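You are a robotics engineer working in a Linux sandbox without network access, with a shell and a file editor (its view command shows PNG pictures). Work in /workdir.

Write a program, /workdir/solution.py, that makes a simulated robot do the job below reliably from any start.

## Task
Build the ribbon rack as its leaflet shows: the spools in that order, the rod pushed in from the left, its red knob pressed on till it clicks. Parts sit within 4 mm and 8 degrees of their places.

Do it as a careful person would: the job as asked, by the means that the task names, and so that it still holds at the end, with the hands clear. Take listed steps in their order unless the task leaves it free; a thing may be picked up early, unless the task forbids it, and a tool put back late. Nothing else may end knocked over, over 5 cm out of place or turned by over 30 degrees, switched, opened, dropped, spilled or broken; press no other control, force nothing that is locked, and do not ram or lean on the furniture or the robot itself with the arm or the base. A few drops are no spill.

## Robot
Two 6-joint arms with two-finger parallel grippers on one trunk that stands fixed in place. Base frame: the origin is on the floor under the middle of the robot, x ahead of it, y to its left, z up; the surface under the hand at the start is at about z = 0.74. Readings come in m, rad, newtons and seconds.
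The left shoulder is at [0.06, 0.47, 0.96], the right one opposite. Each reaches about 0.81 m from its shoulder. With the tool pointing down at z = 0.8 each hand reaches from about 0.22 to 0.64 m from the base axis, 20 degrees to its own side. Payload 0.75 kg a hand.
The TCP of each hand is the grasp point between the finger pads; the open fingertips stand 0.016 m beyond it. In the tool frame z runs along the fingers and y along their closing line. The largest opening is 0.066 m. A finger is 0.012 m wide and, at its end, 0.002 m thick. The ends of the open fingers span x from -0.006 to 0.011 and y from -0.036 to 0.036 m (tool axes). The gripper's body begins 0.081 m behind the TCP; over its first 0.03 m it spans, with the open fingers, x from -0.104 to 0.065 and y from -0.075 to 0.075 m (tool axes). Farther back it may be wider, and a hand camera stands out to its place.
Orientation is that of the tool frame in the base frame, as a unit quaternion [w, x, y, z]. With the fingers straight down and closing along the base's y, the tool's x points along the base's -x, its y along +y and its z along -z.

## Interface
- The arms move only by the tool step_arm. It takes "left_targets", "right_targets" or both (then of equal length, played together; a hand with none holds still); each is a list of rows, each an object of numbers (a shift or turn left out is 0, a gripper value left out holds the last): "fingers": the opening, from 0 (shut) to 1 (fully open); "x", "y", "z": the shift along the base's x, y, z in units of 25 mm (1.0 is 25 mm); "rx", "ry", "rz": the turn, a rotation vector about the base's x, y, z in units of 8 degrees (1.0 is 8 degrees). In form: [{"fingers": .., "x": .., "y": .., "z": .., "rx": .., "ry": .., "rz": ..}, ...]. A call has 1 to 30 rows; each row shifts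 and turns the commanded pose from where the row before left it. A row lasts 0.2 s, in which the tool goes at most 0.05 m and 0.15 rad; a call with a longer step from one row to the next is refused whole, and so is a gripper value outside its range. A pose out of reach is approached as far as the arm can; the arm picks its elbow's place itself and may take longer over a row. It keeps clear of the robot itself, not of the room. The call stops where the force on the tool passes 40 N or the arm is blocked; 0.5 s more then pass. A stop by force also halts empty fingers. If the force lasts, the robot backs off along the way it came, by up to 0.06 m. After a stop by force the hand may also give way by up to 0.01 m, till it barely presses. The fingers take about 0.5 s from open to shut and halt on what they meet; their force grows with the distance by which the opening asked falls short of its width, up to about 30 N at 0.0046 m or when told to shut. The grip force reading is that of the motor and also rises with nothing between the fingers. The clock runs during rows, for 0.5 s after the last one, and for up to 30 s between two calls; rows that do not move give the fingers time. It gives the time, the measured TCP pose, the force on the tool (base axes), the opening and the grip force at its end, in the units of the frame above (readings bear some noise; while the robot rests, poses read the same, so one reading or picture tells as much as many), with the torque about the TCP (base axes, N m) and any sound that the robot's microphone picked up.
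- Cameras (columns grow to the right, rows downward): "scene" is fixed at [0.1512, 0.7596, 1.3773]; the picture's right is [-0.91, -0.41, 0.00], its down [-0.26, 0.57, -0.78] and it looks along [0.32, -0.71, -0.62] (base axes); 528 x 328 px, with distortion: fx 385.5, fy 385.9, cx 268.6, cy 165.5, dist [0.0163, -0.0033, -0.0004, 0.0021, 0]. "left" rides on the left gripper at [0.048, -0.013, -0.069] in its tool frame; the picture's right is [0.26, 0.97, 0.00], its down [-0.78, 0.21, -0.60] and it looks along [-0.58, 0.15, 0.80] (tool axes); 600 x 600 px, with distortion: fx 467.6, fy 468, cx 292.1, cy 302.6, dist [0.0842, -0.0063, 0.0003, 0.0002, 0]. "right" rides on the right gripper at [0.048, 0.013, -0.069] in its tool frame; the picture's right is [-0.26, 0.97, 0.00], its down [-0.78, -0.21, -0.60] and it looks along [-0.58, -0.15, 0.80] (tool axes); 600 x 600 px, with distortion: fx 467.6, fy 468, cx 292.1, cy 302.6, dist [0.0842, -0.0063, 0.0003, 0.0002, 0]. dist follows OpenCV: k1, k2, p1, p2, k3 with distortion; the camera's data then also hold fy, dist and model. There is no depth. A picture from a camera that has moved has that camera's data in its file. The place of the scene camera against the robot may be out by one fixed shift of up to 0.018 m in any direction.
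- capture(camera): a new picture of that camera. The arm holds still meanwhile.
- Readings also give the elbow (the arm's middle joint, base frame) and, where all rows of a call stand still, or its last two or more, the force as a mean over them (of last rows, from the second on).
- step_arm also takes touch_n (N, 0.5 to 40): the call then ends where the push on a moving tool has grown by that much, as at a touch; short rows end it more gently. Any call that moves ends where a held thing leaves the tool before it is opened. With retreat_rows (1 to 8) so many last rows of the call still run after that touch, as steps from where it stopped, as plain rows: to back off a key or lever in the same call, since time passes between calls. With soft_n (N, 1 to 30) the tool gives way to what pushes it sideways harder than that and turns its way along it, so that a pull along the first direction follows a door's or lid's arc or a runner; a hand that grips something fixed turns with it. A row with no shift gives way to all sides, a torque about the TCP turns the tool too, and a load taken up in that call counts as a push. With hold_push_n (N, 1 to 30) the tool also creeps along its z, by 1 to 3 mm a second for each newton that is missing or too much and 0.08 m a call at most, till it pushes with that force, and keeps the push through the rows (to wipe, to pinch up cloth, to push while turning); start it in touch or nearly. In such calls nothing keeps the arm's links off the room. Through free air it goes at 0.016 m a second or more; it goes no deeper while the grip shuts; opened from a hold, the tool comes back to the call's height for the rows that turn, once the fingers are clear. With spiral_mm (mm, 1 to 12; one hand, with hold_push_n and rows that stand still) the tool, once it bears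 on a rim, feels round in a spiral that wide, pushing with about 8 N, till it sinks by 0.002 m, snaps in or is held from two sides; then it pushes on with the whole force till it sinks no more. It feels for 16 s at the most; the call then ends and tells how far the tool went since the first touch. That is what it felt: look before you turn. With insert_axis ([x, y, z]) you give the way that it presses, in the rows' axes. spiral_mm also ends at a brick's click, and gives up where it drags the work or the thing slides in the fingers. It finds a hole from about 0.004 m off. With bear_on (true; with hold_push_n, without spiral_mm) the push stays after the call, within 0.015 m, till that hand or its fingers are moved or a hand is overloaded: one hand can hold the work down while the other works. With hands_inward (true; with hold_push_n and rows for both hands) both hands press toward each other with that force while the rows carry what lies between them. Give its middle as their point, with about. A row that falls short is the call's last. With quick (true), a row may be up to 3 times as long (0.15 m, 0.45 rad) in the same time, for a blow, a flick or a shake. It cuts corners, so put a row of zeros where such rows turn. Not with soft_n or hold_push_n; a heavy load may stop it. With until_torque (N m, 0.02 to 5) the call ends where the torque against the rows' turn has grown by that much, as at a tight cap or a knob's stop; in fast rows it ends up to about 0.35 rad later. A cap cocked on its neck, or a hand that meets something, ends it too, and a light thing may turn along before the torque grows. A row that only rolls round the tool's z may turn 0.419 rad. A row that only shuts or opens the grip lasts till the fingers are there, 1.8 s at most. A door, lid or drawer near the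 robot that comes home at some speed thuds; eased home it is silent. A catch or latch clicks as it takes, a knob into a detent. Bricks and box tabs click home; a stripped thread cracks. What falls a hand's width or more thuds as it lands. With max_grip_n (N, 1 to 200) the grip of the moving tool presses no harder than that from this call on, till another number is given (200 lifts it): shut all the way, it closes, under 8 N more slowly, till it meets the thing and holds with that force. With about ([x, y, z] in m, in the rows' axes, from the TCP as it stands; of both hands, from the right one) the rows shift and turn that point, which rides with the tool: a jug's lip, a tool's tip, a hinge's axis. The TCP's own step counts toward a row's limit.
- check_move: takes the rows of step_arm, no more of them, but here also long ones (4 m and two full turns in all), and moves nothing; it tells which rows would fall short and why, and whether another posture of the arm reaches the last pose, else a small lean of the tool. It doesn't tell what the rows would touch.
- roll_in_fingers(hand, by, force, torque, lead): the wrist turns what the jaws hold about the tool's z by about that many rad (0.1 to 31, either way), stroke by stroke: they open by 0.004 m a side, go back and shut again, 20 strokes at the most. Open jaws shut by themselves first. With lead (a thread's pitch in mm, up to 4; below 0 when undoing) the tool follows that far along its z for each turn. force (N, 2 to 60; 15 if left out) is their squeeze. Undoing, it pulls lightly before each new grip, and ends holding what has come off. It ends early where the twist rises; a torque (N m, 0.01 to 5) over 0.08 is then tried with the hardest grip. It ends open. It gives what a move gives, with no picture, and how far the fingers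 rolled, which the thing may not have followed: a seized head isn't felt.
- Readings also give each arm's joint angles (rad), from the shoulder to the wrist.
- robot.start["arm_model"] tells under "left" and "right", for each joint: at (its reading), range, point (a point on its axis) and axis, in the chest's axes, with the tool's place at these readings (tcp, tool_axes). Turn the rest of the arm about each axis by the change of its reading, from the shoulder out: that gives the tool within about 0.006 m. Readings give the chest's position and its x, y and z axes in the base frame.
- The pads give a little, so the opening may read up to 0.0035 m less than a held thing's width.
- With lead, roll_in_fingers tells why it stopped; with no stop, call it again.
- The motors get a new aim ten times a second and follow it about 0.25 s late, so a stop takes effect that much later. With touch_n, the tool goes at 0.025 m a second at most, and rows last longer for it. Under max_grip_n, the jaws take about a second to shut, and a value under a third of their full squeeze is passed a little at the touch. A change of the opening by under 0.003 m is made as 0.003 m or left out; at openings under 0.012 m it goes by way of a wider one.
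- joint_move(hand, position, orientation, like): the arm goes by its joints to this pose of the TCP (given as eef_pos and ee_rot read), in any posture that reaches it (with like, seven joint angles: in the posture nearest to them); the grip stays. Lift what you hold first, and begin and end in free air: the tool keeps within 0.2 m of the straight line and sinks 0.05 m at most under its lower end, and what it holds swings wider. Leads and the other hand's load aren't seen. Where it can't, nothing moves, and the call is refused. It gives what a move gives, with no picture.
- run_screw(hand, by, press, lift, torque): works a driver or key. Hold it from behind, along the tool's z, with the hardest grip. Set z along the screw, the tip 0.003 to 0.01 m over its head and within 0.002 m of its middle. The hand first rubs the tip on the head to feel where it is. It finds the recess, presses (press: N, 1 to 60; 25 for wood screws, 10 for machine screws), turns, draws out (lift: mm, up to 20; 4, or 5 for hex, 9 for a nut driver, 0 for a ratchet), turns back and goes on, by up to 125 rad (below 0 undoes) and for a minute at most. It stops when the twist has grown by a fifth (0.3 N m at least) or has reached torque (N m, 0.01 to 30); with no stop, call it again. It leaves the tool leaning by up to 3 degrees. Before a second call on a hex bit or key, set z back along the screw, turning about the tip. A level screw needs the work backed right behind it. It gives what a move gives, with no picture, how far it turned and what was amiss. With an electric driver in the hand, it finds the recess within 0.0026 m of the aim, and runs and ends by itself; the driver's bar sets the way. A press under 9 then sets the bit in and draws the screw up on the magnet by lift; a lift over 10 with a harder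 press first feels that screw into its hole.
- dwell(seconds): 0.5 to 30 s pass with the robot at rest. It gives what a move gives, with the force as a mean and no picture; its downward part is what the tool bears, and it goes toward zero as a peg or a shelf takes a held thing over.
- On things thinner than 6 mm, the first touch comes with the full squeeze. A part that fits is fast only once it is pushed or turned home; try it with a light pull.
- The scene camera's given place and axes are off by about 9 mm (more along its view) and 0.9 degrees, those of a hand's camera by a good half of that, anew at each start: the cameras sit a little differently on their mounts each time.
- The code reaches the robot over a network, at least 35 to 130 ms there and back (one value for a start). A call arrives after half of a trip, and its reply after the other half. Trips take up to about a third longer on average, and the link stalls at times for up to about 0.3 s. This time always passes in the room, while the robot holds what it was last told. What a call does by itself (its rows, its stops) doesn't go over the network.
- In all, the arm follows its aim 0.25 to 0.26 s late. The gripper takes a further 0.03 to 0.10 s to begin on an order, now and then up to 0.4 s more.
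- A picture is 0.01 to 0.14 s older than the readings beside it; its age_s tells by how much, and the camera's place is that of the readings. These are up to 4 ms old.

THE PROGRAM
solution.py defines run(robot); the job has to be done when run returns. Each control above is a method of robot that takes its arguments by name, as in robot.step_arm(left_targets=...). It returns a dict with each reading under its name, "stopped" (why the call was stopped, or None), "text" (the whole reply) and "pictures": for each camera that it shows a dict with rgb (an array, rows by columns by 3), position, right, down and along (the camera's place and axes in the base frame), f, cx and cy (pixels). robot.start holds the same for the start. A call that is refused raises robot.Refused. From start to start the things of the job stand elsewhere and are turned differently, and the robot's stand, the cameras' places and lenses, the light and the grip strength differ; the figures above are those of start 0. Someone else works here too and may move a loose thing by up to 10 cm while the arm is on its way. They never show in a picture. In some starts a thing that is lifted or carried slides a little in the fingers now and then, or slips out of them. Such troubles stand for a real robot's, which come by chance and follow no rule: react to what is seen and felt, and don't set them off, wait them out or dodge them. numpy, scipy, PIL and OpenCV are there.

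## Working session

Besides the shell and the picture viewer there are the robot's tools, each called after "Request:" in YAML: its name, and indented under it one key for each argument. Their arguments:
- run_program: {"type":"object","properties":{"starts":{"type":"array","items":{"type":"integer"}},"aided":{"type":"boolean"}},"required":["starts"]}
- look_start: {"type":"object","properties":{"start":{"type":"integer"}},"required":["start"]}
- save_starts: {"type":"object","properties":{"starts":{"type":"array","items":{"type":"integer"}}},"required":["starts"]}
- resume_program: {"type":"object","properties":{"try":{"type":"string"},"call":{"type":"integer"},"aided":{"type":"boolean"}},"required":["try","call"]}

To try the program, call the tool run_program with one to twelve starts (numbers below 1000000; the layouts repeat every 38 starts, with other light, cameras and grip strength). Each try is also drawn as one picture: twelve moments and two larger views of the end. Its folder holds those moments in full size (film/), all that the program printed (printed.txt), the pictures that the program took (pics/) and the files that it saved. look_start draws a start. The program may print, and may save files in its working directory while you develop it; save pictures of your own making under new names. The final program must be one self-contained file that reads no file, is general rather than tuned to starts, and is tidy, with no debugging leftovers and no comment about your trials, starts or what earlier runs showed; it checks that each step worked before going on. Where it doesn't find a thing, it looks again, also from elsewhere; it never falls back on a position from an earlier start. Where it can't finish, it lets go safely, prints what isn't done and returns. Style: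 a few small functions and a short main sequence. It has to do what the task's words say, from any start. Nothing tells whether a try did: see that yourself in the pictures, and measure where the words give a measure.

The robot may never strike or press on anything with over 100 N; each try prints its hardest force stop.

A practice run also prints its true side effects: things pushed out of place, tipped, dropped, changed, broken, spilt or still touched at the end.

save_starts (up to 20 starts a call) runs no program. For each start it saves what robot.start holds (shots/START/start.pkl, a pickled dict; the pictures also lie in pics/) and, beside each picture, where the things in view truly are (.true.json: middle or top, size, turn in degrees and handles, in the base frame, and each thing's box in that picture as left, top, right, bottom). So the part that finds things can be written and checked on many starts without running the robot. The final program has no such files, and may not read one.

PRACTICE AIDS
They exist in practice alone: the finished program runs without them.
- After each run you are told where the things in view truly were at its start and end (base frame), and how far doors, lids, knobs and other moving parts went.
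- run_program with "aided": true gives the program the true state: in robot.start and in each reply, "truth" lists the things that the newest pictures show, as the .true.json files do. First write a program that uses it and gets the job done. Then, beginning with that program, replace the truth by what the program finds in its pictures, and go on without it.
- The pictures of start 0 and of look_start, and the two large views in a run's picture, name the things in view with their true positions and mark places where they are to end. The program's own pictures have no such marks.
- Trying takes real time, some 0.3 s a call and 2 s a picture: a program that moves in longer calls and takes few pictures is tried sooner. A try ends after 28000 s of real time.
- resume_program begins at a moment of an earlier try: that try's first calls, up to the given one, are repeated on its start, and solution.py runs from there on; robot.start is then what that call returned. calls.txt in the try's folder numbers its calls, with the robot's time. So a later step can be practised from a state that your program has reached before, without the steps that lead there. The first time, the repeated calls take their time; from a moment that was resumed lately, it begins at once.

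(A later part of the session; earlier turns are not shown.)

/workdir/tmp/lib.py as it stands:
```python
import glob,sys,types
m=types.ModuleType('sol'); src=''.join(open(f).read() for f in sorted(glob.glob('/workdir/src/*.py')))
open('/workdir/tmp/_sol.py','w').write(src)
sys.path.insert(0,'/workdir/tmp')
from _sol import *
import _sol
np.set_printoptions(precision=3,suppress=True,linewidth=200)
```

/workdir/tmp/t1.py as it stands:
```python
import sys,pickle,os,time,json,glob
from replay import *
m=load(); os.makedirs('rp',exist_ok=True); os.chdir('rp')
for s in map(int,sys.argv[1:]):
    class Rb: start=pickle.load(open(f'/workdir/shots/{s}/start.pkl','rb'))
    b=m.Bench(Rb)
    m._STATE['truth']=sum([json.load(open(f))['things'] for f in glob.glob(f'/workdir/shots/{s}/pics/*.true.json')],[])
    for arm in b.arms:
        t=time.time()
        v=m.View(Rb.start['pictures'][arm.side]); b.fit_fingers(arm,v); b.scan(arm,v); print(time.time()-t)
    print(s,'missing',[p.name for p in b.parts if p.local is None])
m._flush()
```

View /workdir/tmp/a.png

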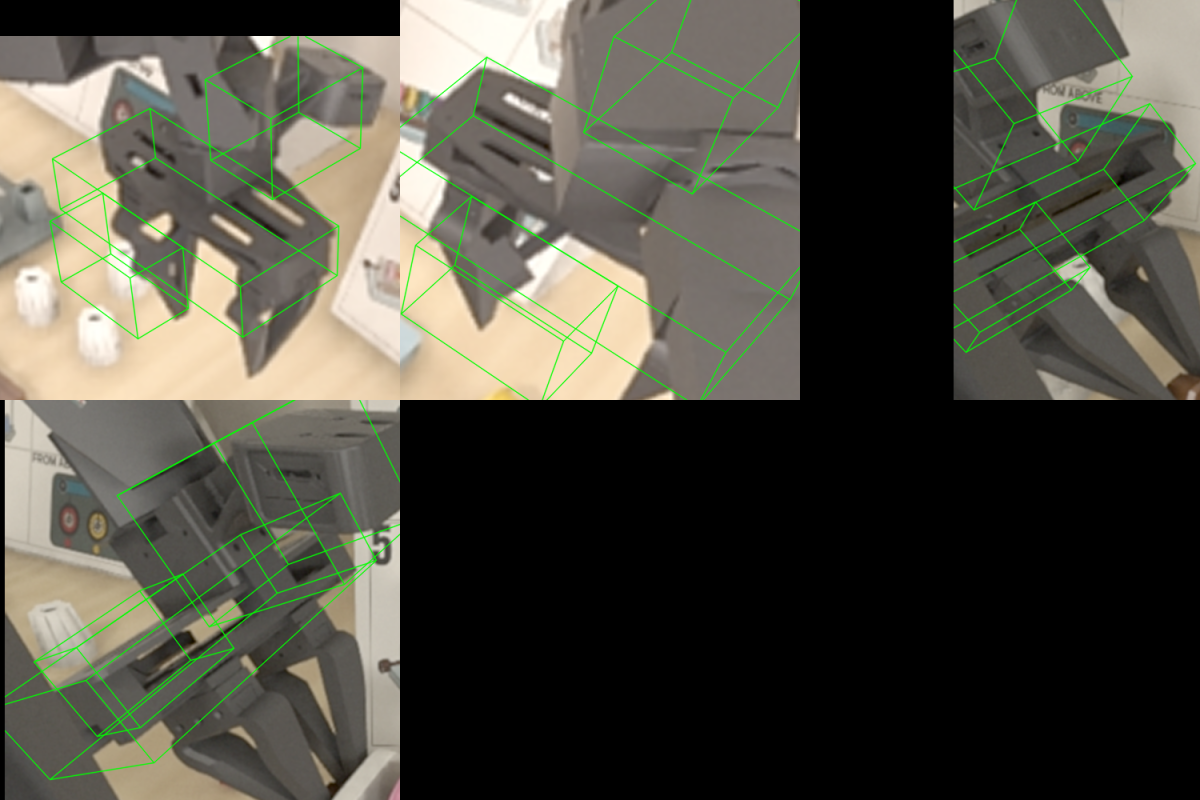

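```bash
cd /workdir; ls tmp/t1.py tmp/t2.py tmp/k2.py; head -50 tmp/t2.py
```

```text
tmp/k2.py
tmp/t1.py
tmp/t2.py
# planner test on the true layouts
from lib import *
import pickle,json,glob,time,sys
def truth(s):
    T={}
    for f in glob.glob(f'/workdir/shots/{s}/pics/*.true.json'):
        for t in json.load(open(f))['things']: T[t['name'],tuple(t['centre'])]=t
    return list(T.values())
def setup(s):
    class Rb: start=pickle.load(open(f'/workdir/shots/{s}/start.pkl','rb'))
    b=Bench(Rb); T=truth(s); b.bare[:]=True
    def g(n): return [t for t in T if t['name']==n]
    def put(part,t,yaw,c):
        R=turn('z',yaw)@part.rests()[0]; R[:2,3]=(np.array(t['centre'])-R[:3,:3]@np.array(c)*MM)[:2]; part.suppose(R,1,1)
    put(b.base,g('ribbon rack base')[0],0,(0,0,0))
    for p,t in zip(b.parts[:2],g('end plate')): put(p,t,t['yaw']+90,(-18.5,0,0))
    for p,t in zip(b.parts[2:3],g('measuring bar')): put(p,t,t['yaw']+90,(0,0,0))
    for p,t in zip(b.parts[3:7],g('ribbon spool')): put(p,t,t['yaw']+180,(0,0,0))
    for p,t in zip(b.parts[7:8],g('ribbon rod')): put(p,t,t['yaw']-90,(0,-96,0))
    for p,t in zip(b.parts[8:9],g('rod knob')): put(p,t,t['yaw']-180,(0,0,0))
    return b
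if __name__=='__main__':
  for s in eval(sys.argv[1]):
    b=setup(s); out=[]; t0=time.time()
    for p in b.parts:
        if p.local is None: out.append('?'); continue
        o=p.name.split()[0][:4]+':'
        for k in range(3):
            try: leg=plan(b,p)
            except Trouble: o+='FAIL'; break
            T=p.pose@p.kind.grips[leg.take]; U=leg.target()@p.kind.grips[leg.take]
            o+='%s%.0f(%d,%d)'%(leg.arm.side[0].upper(),leg.cost,round(-np.arcsin(T[2,0])/DEG),round(-np.arcsin(U[2,0])/DEG)); p.handled=True
            if leg.spot is None: break
            p.suppose(leg.spot,1,1)
        p.reset(b.base,p.place,np.eye(6)*1e-6); out.append(o)
    print(s,' '.join(out),'%.0fs'%(time.time()-t0))
```

```bash
cd /workdir; wc -l src/*.py; cat mk.sh; cat src/a_geometry.py src/b_kinds.py
```

```text
  201 src/a_geometry.py
   93 src/b_kinds.py
  192 src/c_vision.py
   67 src/d_belief.py
  224 src/e_arm.py
  237 src/f_bench.py
  114 src/g_plan.py
  226 src/h_act.py
   68 src/i_main.py
 1422 total
#!/bin/bash
# usage: mk.sh [extra main]  -> dev build
cd /workdir; cat src/*.py $1 tmp/dev.py > solution.py; python3 -m py_compile solution.py && wc -l solution.py
"""Builds the ribbon rack: end plates, measuring bar, spools, rod and knob.

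The hand cameras find each part by its colour and outline. One Kalman filter holds the parts' poses
together with the errors of the arms' joints and camera mounts, so every picture also calibrates the
arm that took it. A part that no single hand can both fetch and fit is set down between the arms and
taken again. Lengths are in metres, but shapes and shifts are written in millimetres.
"""
from contextlib import suppress

import cv2
import numpy as np
from numpy.linalg import inv, norm
from scipy.linalg import block_diag
from scipy.spatial import ConvexHull
from scipy.spatial.transform import Rotation

MM = 0.001
DEG = np.pi / 180
TABLE = 0.74
SIDES = ('left', 'right')


class Trouble(Exception):
    """A step did not work out."""


# ---------------------------------------------------------------- poses

def pose(position, rotation=np.eye(3)):
    T = np.zeros(np.broadcast_shapes(np.shape(position)[:-1], np.shape(rotation)[:-2]) + (4, 4))
    T[..., :3, :3], T[..., :3, 3], T[..., 3, 3] = rotation, position, 1
    return T


def shift(x=0, y=0, z=0):
    return pose(np.array([x, y, z]) * MM)


def spin(axis, angle):
    i = 'xyz'.index(axis)
    j, k = (i + 1) % 3, (i + 2) % 3
    R = np.zeros(np.shape(angle) + (3, 3))
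    R[..., i, i] = 1
    R[..., j, j] = R[..., k, k] = np.cos(angle)
    R[..., k, j], R[..., j, k] = np.sin(angle), -np.sin(angle)
    return R


def turn(axis, degrees):
    return pose(np.zeros(3), spin(axis, np.asarray(degrees) * DEG))


def twist(step):
    return pose(step[..., :3], Rotation.from_rotvec(step[..., 3:]).as_matrix())


def between(A, B):
    """The shift and rotation vector that lead from A to B, in A's axes."""
    T = inv(A) @ B
    return np.r_[T[:3, 3], Rotation.from_matrix(T[:3, :3]).as_rotvec()]


def adjoint(T):
    R = T[:3, :3]
    return np.block([[R, np.cross(T[:3, 3], R.T).T], [np.zeros((3, 3)), R]])


def carry(T, points):
    return points @ np.swapaxes(T[..., :3, :3], -1, -2) + T[..., None, :3, 3]


def unit(v):
    return v / (norm(v, axis=-1, keepdims=True) + 1e-12)


def dot(a, b):
    return np.sum(a * b, -1)


def doubt(T, frame, mm, degrees):
    """Covariance of pose T, from standard deviations along and about the axes of a frame."""
    A = adjoint(inv(T) @ frame) * np.r_[np.multiply(mm, [MM] * 3), np.multiply(degrees, [DEG] * 3)]
    return A @ A.T


# ---------------------------------------------------------------- shapes

class Shape:
    """Convex solids and printed loops, with sample points along all their edges."""

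    def __init__(self, solids, loops=(), gap=2.0):
        self.solids = [np.array(corners, float) * MM for corners in solids]
        self.corners = np.concatenate(self.solids)
        self.planes, edges = [], []
        for corners in self.solids:
            hull = ConvexHull(corners)
            normals = hull.equations[:, :3]
            self.planes.append(np.unique(hull.equations.round(6), axis=0))
            edges += [(*corners[np.delete(hull.simplices[face], k)], normals[face], normals[other])
                      for (face, k), other in np.ndenumerate(hull.neighbors)
                      if other > face and normals[face] @ normals[other] < 0.9999]
        for loop, normal in loops:
            loop = np.array(loop, float) * MM
            edges += [(a, b, normal, normal) for a, b in zip(loop, np.roll(loop, 1, 0))]
        samples = []
        for a, b, one, two in edges:
            count = max(1, round(norm(b - a) / (gap * MM)))
            samples += [(a + (b - a) * (i + 0.5) / count, unit(b - a), one, two) for i in range(count)]
        points, along, one, two = np.swapaxes(samples, 0, 1)
        bend = dot(one, two)[:, None]
        printed = bend[:, 0] > 0.99999
        seam = (self.holds(points + 2e-4 * (one - unit(two - bend * one)))
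                | self.holds(points + 2e-4 * (two - unit(one - bend * two))))
        self.points, self.along, self.one, self.two, self.sharp = (
            x[printed | ~seam] for x in (points, along, one, two, printed | (bend[:, 0] < 0.8)))

    def holds(self, points, grow=0):
        return np.any([(points @ p[:, :3].T + p[:, 3]).max(1) < grow for p in self.planes], 0)

    def hides(self, eye, points, grow=-1e-4):
        hidden = np.zeros(len(points), bool)
        for planes in self.planes:
            a, b = (x @ planes[:, :3].T + planes[:, 3] - grow for x in (eye, points))
            cut = a / np.where(a == b, 1e-12, a - b)
            hidden |= np.where(b < a, cut, 0).max(1, initial=0) < np.where(b >= a, cut, 1).min(1, initial=1)
        return hidden

    def seen_from(self, eye):
        """Indices of the samples on visible edges, and which of them lie on an outline."""
        ray = unit(eye - self.points)
        a, b = dot(ray, self.one), dot(ray, self.two)
        index = np.flatnonzero((a * b < 0) | (self.sharp & (a > 0.05) & (b > 0.05)))
        index = index[~self.hides(eye, self.points[index])]
        return index, (a * b < 0)[index]


def prism(profile, axis, low, high):
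    return [np.insert(np.array(p, float), 'xyz'.index(axis), h) for h in (low, high) for p in profile]


def box(xs, ys, zs):
    return [(x, y, z) for x in xs for y in ys for z in zs]


def arc(centre, radius, first, last, count):
    angles = np.linspace(first, last, count) * DEG
    return list(np.c_[np.cos(angles), np.sin(angles)] * radius + centre)


def lathe(profile, sides, centre=(0, 0)):
    """A solid about the y axis, from (y, radius) pairs; it has a flat at the bottom."""
    half = 180 / sides
    return [(x, y, z) for y, radius in profile
            for x, z in arc(centre, radius / np.cos(half * DEG), half - 90, 270 - half, sides)]


def circle(y, radius):
    return lathe([(y, radius)], 20), (0, np.sign(y), 0)


def base_shape():
    rim = [p for k, corner in enumerate([(50, 100), (-50, 100), (-50, -100), (50, -100)])
           for p in arc(corner, 8, 90 * k, 90 * k + 90, 5)]
    solids = [prism(rim, 'z', 2, 20)] + [lathe([(-72, 4), (72, 4)], 16, (x, 25)) for x in (-4, 28)]
    for y in range(-72, 73, 36):
        a, b = max(y - 7.4, -77), min(y + 7.4, 77)
        solids.append(box((-11, 35), (a, b), (20, 39)) + box((-9, 33), (a + 3, b - 3), [44]))
    slots = [([(x, side * y, 20) for x, y in [(-10.6, 78.5), (33.4, 78.5), (33.4, 91.2), (-10.6, 91.2)]], (0, 0, 1))
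             for side in (-1, 1)]
    return Shape(solids, slots, gap=3)


def plate_shape():
    body = [(28, -31), (-28, -31)] + arc((16.5, 11.4), 11.5, 0, 90, 6) + arc((-16.5, 11.4), 11.5, 90, 180, 6)
    tab = [(-21, -31), (21, -31), (21, -45), (19, -47), (-19, -47), (-21, -45)]
    arm = [box((a, b), (-5, 5), (-31, top)) for a, b, top in [(-46.7, -28, -9.5), (-58.3, -46.7, -19.3),
                                                              (-65, -58.3, -9.5)]]
    return Shape([prism(p, 'y', -5, 5) for p in (body, tab)] + arm, [circle(y, 6.5) for y in (-5, 5)])


def bar_shape():
    feet = [box((-5, 5), ys, (-9, -5)) for ys in [(-100, -91), (-79, 79), (91, 100)]]
    return Shape([box((-5, 5), (-100, 100), (-5, 9))] + feet)


def spool_shape():
    flanges = [lathe([(s * 10, 26.5), (s * 9, 26.5)], 48) for s in (-1, 1)]
    return Shape(flanges + [lathe([(-9, 25.5), (9, 25.5)], 48)], [circle(y, 13) for y in (-10, 10)], gap=3)


def octagon(half):
    return lathe([(-half, 9.6), (2 - half, 11), (half - 2, 11), (half, 9.6)], 8)


def finger_shape(opening, top=-70):
    """The two tapered fingers in the tool's frame, from their tips back to z = top."""
    k = (16 - top) / 50
    finger = np.array(box((-0.5, 9.8), (0, 1.3), [16])
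                      + box((-0.5 - 17 * k, 9.8 + 10 * k), (4.7 * k, 1.3 + 21.9 * k), [top]))
    return Shape([(finger + (0, opening / MM / 2 + 0.1, 0)) * (1, side, 1) for side in (-1, 1)])


# ---------------------------------------------------------------- the kit

PAD = shift(4.6, 0, 12)    # where the fingers bear on a part, in the tool's frame


def grips(closing, width, centre=(0, 0, 0), back=0, angles=range(0, 360, 5), lean=0, sides=(0, 180), final=True):
    """Tool poses in a part's frame that close along one of its axes.

    Angle 0 comes from above. Only a final grip may be used to fit the part into the rack.
    """
    frame = shift(*centre) @ turn('y', lean) @ {'x': turn('z', -90), 'y': np.eye(4), 'z': turn('x', 90)}[closing]
    return [(frame @ turn('z', side) @ turn('y', 180 - angle) @ shift(z=-back) @ inv(PAD), width * MM, final)
            for side in sides for angle in angles]


def leaning_grips(width, centres):
    """For long parts that lie so near the robot that an upright hand would not fit."""
    return [grip for centre in centres for lean in (-24, -12, 0, 12, 24)
            for grip in grips('x', width, centre, angles=(0, 10), lean=lean, final=False)]


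class Kind:
    """What is known of a sort of part. Its axes are those of the rack: x ahead, y left, z up.

    rests: how it can lie on the table, the upright way first
    keeps: for each axis, whether it must point as in the rack (1), may be reversed (2) or is free (0)
    entry: how far it is from its place when it first meets the rack, in mm
    tilt: the tool's best tilt for it, in degrees
    nest: the holder in which it stands at first
    fitters: the hands that may fit it
    clarity: how well a picture must bear it out for it to count as found; more where other things have its colour
    """

    def __init__(self, shape, rests, keeps=(1, 1, 1), holds=(), entry=(0, 0, 0), tilt=0, nest=None, fitters=SIDES,
                 clarity=0.3):
        self.shape, self.rests, self.keeps, self.entry, self.clarity = shape, rests, keeps, np.array(entry), clarity
        self.tilt, self.nest, self.fitters, self.length = tilt, nest, fitters, np.ptp(shape.corners, axis=0).max()
        if holds:
            self.grips, self.widths, self.final = map(np.array, zip(*holds))
            change = self.grips[None] @ inv(self.grips)[:, None]
            alike = (self.misturn(change) < 0.01) & (norm(change[..., :3, 3], axis=-1) < 1e-4)
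            self.unlike = np.where(alike, 0, np.inf)

    def misturn(self, T):
        """How far T turns the part, leaving out what its symmetry allows."""
        cosines = [(1 + 0 * T[..., i, i], T[..., i, i], abs(T[..., i, i]))[keep] for i, keep in enumerate(self.keeps)]
        return np.arccos(np.clip(np.min(cosines, 0), -1, 1))


def lying(height, axis='x', degrees=0):
    return shift(z=TABLE / MM + height) @ turn(axis, degrees)


TILTS = range(-25, 51, 5)
BASE = Kind(base_shape(), [lying(0)], clarity=0.55)
PLATE = Kind(plate_shape(), [lying(47), lying(5, 'x', 90), lying(5, 'x', -90)],
             holds=grips('y', 10, back=13) + grips('x', 56, (0, 0, 4), back=4, final=False),
             entry=(0, 0, 16), tilt=10, nest=Shape([box((-40, 40), (-23, 23), (-51, -31))]), clarity=0.7)
BAR = Kind(bar_shape(), [lying(9), lying(5, 'y', 90), lying(5, 'y', -90)], (0, 2, 1),
           grips('x', 10, (0, 0, 2), angles=TILTS) + leaning_grips(10, [(0, y, 3) for y in (-55, 0, 55)]),
           entry=(0, 0, 14.5), tilt=15)
SPOOL = Kind(spool_shape(), [lying(26.5), lying(10, 'x', 90)], (0, 2, 0),
             grips('y', 20, back=17) + grips('x', 51, final=False),
             entry=(0, 0, 19.5), tilt=10, nest=Shape([box((-25, 25), (-19, 19), (-31, -9))]))
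ROD = Kind(Shape([octagon(9), lathe([(-9, 3.6), (-198.5, 3.6), (-201, 1.8)], 12)]), [lying(11, 'x', 2)], (0, 1, 0),
           grips('x', 22, angles=range(15, 46, 5), sides=[0]) + leaning_grips(22, [(0, 0, 2)])
           + leaning_grips(7.2, [(0, y, 1.5) for y in (-60, -110)]),
           entry=(0, 192, 0), tilt=25, fitters=['left'])
KNOB = Kind(Shape([octagon(10)], gap=1), [lying(11), lying(10, 'x', 90), lying(10, 'x', -90)], (0, 1, 0),
            grips('x', 22, angles=range(15, 51, 5), sides=[180]) + leaning_grips(22, [(0, 0, 2)])
            + grips('x', 22, final=False),
            entry=(0, -10, 0), tilt=25, fitters=['right'])

# The leaflet's steps: name, kind, colour and place in the base's frame.
STEPS = [('left end plate', PLATE, 'white', shift(12, 85, 51)),
         ('right end plate', PLATE, 'white', shift(12, -85, 51)),
         ('measuring bar', BAR, 'brown', shift(-40.5, 0, 36.7)),
         ('pink spool', SPOOL, 'pink', shift(12, 54, 51)),
         ('yellow spool', SPOOL, 'yellow', shift(12, 18, 51)),
         ('teal spool', SPOOL, 'teal', shift(12, -18, 51)),
         ('purple spool', SPOOL, 'purple', shift(12, -54, 51)),
         ('rod', ROD, 'brown', shift(12, 99, 51)),
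         ('knob', KNOB, 'red', shift(12, -102, 51))]

# Mean and spread of log(red / green), log(green / blue) and log brightness, relative to the table top.
COLOURS = {'table': (0, 0, -0.1, 0.04, 0.05, 0.35), 'wood': (0.11, 0.11, -0.3, 0.04, 0.07, 0.3),
           'brown': (0.17, 0.02, -0.7, 0.07, 0.1, 0.25), 'white': (-0.09, -0.18, 0, 0.04, 0.06, 0.4),
           'black': (-0.08, -0.2, -1.1, 0.08, 0.08, 0.25), 'blue': (-0.28, -0.3, -0.15, 0.07, 0.07, 0.4),
           'teal': (-0.8, -0.23, -0.5, 0.2, 0.08, 0.4), 'purple': (0.2, -0.72, -0.5, 0.1, 0.16, 0.4),
           'pink': (0.34, -0.36, -0.15, 0.1, 0.09, 0.35), 'yellow': (0.07, 0.75, -0.3, 0.07, 0.25, 0.4),
           'red': (0.78, -0.17, -0.65, 0.18, 0.1, 0.35)}
```

```bash
cd /workdir; cat src/c_vision.py src/d_belief.py
```

```text
# ---------------------------------------------------------------- pictures

CELL = 0.0025
GRID = np.dstack(np.meshgrid(np.arange(0.15, 0.72, CELL), np.arange(-0.55, 0.65, CELL), indexing='ij'))


def sample(image, pixels):
    values = cv2.remap(np.float32(image), np.float32(pixels).reshape(len(pixels), -1, 2), None, cv2.INTER_LINEAR)
    return values.reshape(pixels.shape[:-1] + image.shape[2:])


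def classify(rgb, log):
    """The index in COLOURS of each pixel; the table top serves as the reference for light and colour cast."""
    tint = np.dstack([log[..., 0] - log[..., 1], log[..., 1] - log[..., 2], log.mean(2)])
    usual = np.array([0.16, 0.33, 5.0])
    table = (abs(tint - usual) < (0.09, 0.11, 0.6)).all(2) & (rgb[..., 0] < 250)
    tint -= np.median(np.r_[tint[table], [usual] * 1000], 0)
    clipped = (rgb > 250) & (True, True, False)
    costs = []
    for colour in np.float32(list(COLOURS.values())):
        off = (tint - colour[:3]) / colour[3:]
        off[clipped & (off < 0)] = 0
        costs.append(np.einsum('ijk,ijk->ij', off, off) + 2 * np.log(colour[3:].prod()))
    return np.argmin(costs, 0)


class View:
    """A hand camera's picture, undistorted and with its pixels sorted by colour."""

    def __init__(self, picture):
        self.focus = np.array([picture['f'], picture.get('fy', picture['f'])])
        self.centre = np.array([picture['cx'], picture['cy']])
        lens = np.r_[np.c_[np.diag(self.focus), self.centre], [(0, 0, 1)]], np.array(picture.get('dist', [0.0] * 5))
        self.rgb = cv2.undistort(picture['rgb'], *lens)
        filled = cv2.undistort(np.ones(self.rgb.shape[:2], np.float32), *lens)
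        self.valid = cv2.erode(filled, np.ones((7, 7)), borderValue=0) > 0.99
        self.log = np.log(cv2.GaussianBlur(np.float32(self.rgb), (0, 0), 0.8) + 12)
        self.classes = classify(self.rgb, self.log)

    def pixels(self, points):
        return points[..., :2] / np.maximum(points[..., 2:], 1e-3) * self.focus + self.centre

    def rays(self, pixels):
        return np.c_[(pixels - self.centre) / self.focus, np.ones(len(pixels))]

    def shows(self, colour):
        return self.valid & (self.classes == list(COLOURS).index(colour))

    def mask(self, colour):
        """1 where the colour shows, -1 where another does, 0 on fingers, in deep shade, on gloss and outside."""
        unclear = ~self.valid | self.shows('black') | self.shows('white') & (colour == 'brown')
        return np.float32(np.where(self.shows(colour), 1, unclear - 1.0))

    def from_above(self, image, camera, z):
        """An image of this view, laid on the GRID at height z."""
        return sample(image, self.pixels(carry(inv(camera), np.insert(GRID, 2, z, 2))))


def paint(image, outlines, value=1):
    for points in outlines:
        cv2.fillConvexPoly(image, cv2.convexHull(np.int32(np.clip(points, -9000, 9000) * 16)), value, shift=4)
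    return image


class Edges:
    """The visible edge samples of a shape whose pose in the camera's frame is T."""

    def __init__(self, view, shape, T, screens):
        eye = inv(T)[:3, 3]
        index, outline = shape.seen_from(eye)
        points = carry(T, shape.points[index])
        keep = (points[:, 2] > 0.02) & (sample(view.valid, view.pixels(points)) > 0.99)
        for screen, S in screens:
            keep[keep] = ~screen.hides(inv(S)[:3, 3], carry(inv(S), points[keep]), grow=1.2 * MM)
        self.view, self.share, self.count = view, keep.mean(), keep.sum()
        index, points, self.outline = index[keep], points[keep], outline[keep]
        self.pixels = view.pixels(points)
        self.along, outward = (view.pixels(points + 1e-4 * way[index] @ T[:3, :3].T) - self.pixels
                               for way in (shape.along, shape.one + shape.two))
        self.along = unit(self.along)
        self.across = self.along[:, ::-1] * (1, -1)
        self.across[dot(self.across, outward) < 0] *= -1
        self.rim = self.outline & ~shape.hides(eye, carry(inv(T), view.rays(self.pixels + 3 * self.across)))
        self.zoom = np.maximum(1, 0.14 / points[:, 2])
        scaled = self.across * view.focus / points[:, 2:]
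        pull = np.c_[scaled, -dot(scaled, points[:, :2]) / points[:, 2]] @ T[:3, :3]
        self.slopes = np.c_[pull, np.cross(shape.points[index], pull), self.outline]

    def profile(self, image, steps, aside=0):
        return sample(image, (self.pixels + aside * self.along)[:, None] + steps[..., None] * self.across[:, None])

    def by_colour(self, mask, reach):
        """Offsets in pixels to the nearest border of the mask, and their weights."""
        steps = np.linspace(-3, 3, 49)
        width = min(6, max(2, round(40 / reach)))
        sums = np.pad(self.profile(mask, steps * reach), [(0, 0), (width + 1, width)], 'edge').cumsum(1) / width
        inside = sums[:, width:-width - 1] - sums[:, :-2 * width - 1]
        outside = sums[:, 2 * width + 1:] - sums[:, width + 1:-width]
        border = np.minimum(inside, -outside)
        best = ((border + 0.3 * (inside - outside)) * np.exp(-steps ** 2 / 8)).argmax(1)
        return steps[best] * reach, np.clip(border[np.arange(self.count), best] * 1.5 - 0.2, 0, 1) * self.rim

    def by_contrast(self, reach):
        """Offsets in pixels to the nearest clear step in brightness or hue, and their weights."""
        grid = np.linspace(-3, 3, 25)
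        steps = grid * reach * self.zoom[:, None]
        step = sum(side * self.profile(self.view.log, steps + side, aside)
                   for side in (-1, 1) for aside in (-1.5, 0, 1.5)) / 3
        strength = np.sqrt(dot(step, step) + 24 * step.var(-1))
        before, here, after = strength[:, :-2], strength[:, 1:-1], strength[:, 2:]
        peaks = (here > before) & (here >= after)
        best = (peaks * np.minimum(here, 0.6 * here ** 0.5) * np.exp(-grid[1:-1] ** 2 / 4.5)).argmax(1)
        before, here, after, peak, offset = (x[np.arange(self.count), best]
                                             for x in (before, here, after, peaks, steps[:, 1:]))
        offset += np.clip((after - before) / np.maximum(2 * here - before - after, 1e-6), -1, 1) * reach * self.zoom / 8
        return offset, np.clip((here - 0.06) / 0.2, 0, 1) * peak


class Fit:
    """A shape's pose in a view, refined from a guess with a given covariance.

    outline tells how much of the visible outline the picture bears out in the right colour, detail how much of
    all visible edges, apart how much of the outline stands against another colour, and share how much of the
    shape is in view. match sums it up; gloss at a grazing angle hides the colour, but not the edges.
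    """

    def __init__(self, view, shape, colour, guess, spread, screens=()):
        self.pose, self.match, self.outline, self.detail, self.apart, self.share = guess, 0, 0, 0, 0, 0
        mask, prior = view.mask(colour), inv(block_diag(spread, 0.6 ** 2))
        start = None
        for reach in (30, 30, 22, 15, 15, 10, 7, 5, 3, 2, 1.5, 1, 1):
            if start is not None and reach > start:
                continue
            edges = Edges(view, shape, self.pose, screens)
            if edges.rim.sum() < 12:
                return
            if start is None:
                start = max(3, 2 * np.sqrt(dot(edges.slopes[:, :6] @ spread, edges.slopes[:, :6]).mean()))
                if reach > start:
                    continue
            offsets, weights = edges.by_colour(mask, reach) if reach > 3 else edges.by_contrast(reach)
            scale = reach * (1 if reach > 3 else edges.zoom)
            gone, step = np.r_[between(guess, self.pose), 0], np.zeros(7)
            for slack in (1.5, 0.6, 0.6, 0.6):
                weight = weights / (1 + ((offsets - edges.slopes @ step) / (slack * scale)) ** 2) / (2 * scale) ** 2
                covariance = inv(edges.slopes.T * weight @ edges.slopes + prior)
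                step = covariance @ (edges.slopes.T * weight @ offsets - prior @ gone)
            self.pose = self.pose @ twist(step[:6])
        on_edge = (abs(offsets - edges.slopes @ step) < 1.3 * scale) & (weights > 0.1)
        inside = edges.profile(mask, np.array([-4.0, -3.0])).max(1)[edges.rim]
        self.outline = (on_edge[edges.rim] & (inside >= 0)).mean() * min(1, 3 * (inside > 0).mean())
        self.detail, self.share = on_edge.mean(), edges.share
        area = mask[paint(np.zeros_like(mask), [view.pixels(carry(self.pose, solid)) for solid in shape.solids]) > 0]
        self.match = max(self.outline, (self.detail - 0.2) * ((area > 0).sum() > (area < 0).sum() / 3))
        self.apart = (edges.profile(mask, np.array([4.0]))[edges.rim] <= 0).mean()
        self.spread = covariance[:6, :6]


def candidates(view, camera, part, riders, rest):
    """Poses on the table at which a part and those that ride on it fill a patch of their colours, the best first."""
    kind, eye, level = part.kind, camera[:3, 3], rest[2, 3]
    solids = kind.shape.solids + [carry(rider.local, solid) for rider in riders for solid in rider.kind.shape.solids]
    half, tile = int(1.2 * norm(kind.shape.corners, axis=1).max() / CELL) + 12, 40
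    above = view.from_above(np.max([view.mask(one.colour) for one in [part] + riders], 0), camera, level)
    around = 36 + int(np.ptp(kind.shape.corners, axis=0)[:2].min() / CELL)
    on_table = cv2.blur(view.from_above(view.shows('table'), camera, level), (around, around)) > 0.1
    on_table[GRID[..., 0] > 0.635] = False
    padded, found = np.pad(above, half), []
    for corner in np.mgrid[:above.shape[0]:tile, :above.shape[1]:tile].reshape(2, -1).T:
        cells = np.s_[corner[0]:corner[0] + tile, corner[1]:corner[1] + tile]
        if (on_table[cells] & (above[cells] > 0)).sum() < 12:
            continue
        centre = GRID[0, 0] + (corner + tile / 2) * CELL
        for yaw in range(0, 360, 4 if half > 55 else 15):
            T = pose(np.r_[centre, 0]) @ turn('z', yaw) @ rest
            rays = [carry(T, solid) - eye for solid in solids]
            shadows = [((p * (level - eye[2]) / p[:, 2:] + eye)[:, :2] - centre)[:, ::-1] / CELL + half for p in rays]
            inside = paint(np.zeros((2 * half + 1,) * 2, np.float32), shadows)
            ring = cv2.dilate(inside, np.ones((7, 7))) - inside
            patch = padded[corner[0]:, corner[1]:][:tile + 2 * half, :tile + 2 * half]
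            scores = cv2.matchTemplate(patch, inside / inside.sum() - ring / max(1, ring.sum()), cv2.TM_CCORR)
            scores *= on_table[cells]
            T[:2, 3] = GRID[cells].reshape(-1, 2)[scores.argmax()]
            if scores.max() > 0.8:
                found.append((scores.max(), T))
    distinct = []
    for _, T in sorted(found, key=lambda item: -item[0]):
        if all(norm((T - other)[:3, 3]) > 0.03 or kind.misturn(inv(T) @ other) > 40 * DEG for other in distinct):
            distinct.append(T)
    return distinct[:8]


# ---------------------------------------------------------------- what is believed

class Belief:
    """An error-state Kalman filter over frames, each with six unknowns."""

    def __init__(self, count):
        self.frames, self.spread = [], np.zeros((6 * count, 6 * count))

    def enrol(self, frame):
        self.frames.append(frame)
        return slice(6 * len(self.frames) - 6, 6 * len(self.frames))

    def update(self, slopes, prior, step, posterior):
        """Takes in that a pose with these slopes and this prior was found a step away."""
        gain = self.spread @ slopes.T @ inv(prior)
        self.spread -= gain @ (prior - posterior) @ gain.T
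        self.spread = (self.spread + self.spread.T) / 2
        for frame in self.frames:
            frame.correct(gain[frame.block] @ step)


class Frame:
    """An uncertain pose that rides on a parent frame, or lies in the room if it has none."""

    def __init__(self, belief, parent=None, local=None):
        self.belief, self.block, self.parent, self.local = belief, belief.enrol(self), parent, local

    def correct(self, step):
        if self.local is not None:
            self.local = self.local @ twist(step)

    @property
    def pose(self):
        return self.parent.pose @ self.local if self.parent else self.local

    def slopes(self):
        """How the pose changes, in its own axes, with the filter's unknowns."""
        own = np.eye(len(self.belief.spread))[self.block]
        return own + adjoint(inv(self.local)) @ self.parent.slopes() if self.parent else own

    def seen_by(self, other):
        if other is None:
            return self.pose, self.slopes()
        T = inv(other.pose) @ self.pose
        return T, self.slopes() - adjoint(inv(T)) @ other.slopes()

    def loosen(self, spread):
        self.belief.spread[self.block, self.block] += spread

    def reset(self, parent, local, spread):
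        self.parent, self.local = parent, local
        self.belief.spread[self.block] = self.belief.spread[:, self.block] = 0
        self.loosen(spread)

    def attach(self, parent):
        change = np.eye(len(self.belief.spread))
        self.local, change[self.block] = self.seen_by(parent)
        self.parent, self.belief.spread = parent, change @ self.belief.spread @ change.T

    def tie(self, other, T, spread):
        """Takes in that this frame lies at T in another one, to within a covariance."""
        now, slopes = self.seen_by(other)
        prior = slopes @ self.belief.spread @ slopes.T + 1e-12 * np.eye(6)
        gain = prior @ inv(prior + spread)
        self.belief.update(slopes, prior, gain @ between(now, T), prior - gain @ prior)
```

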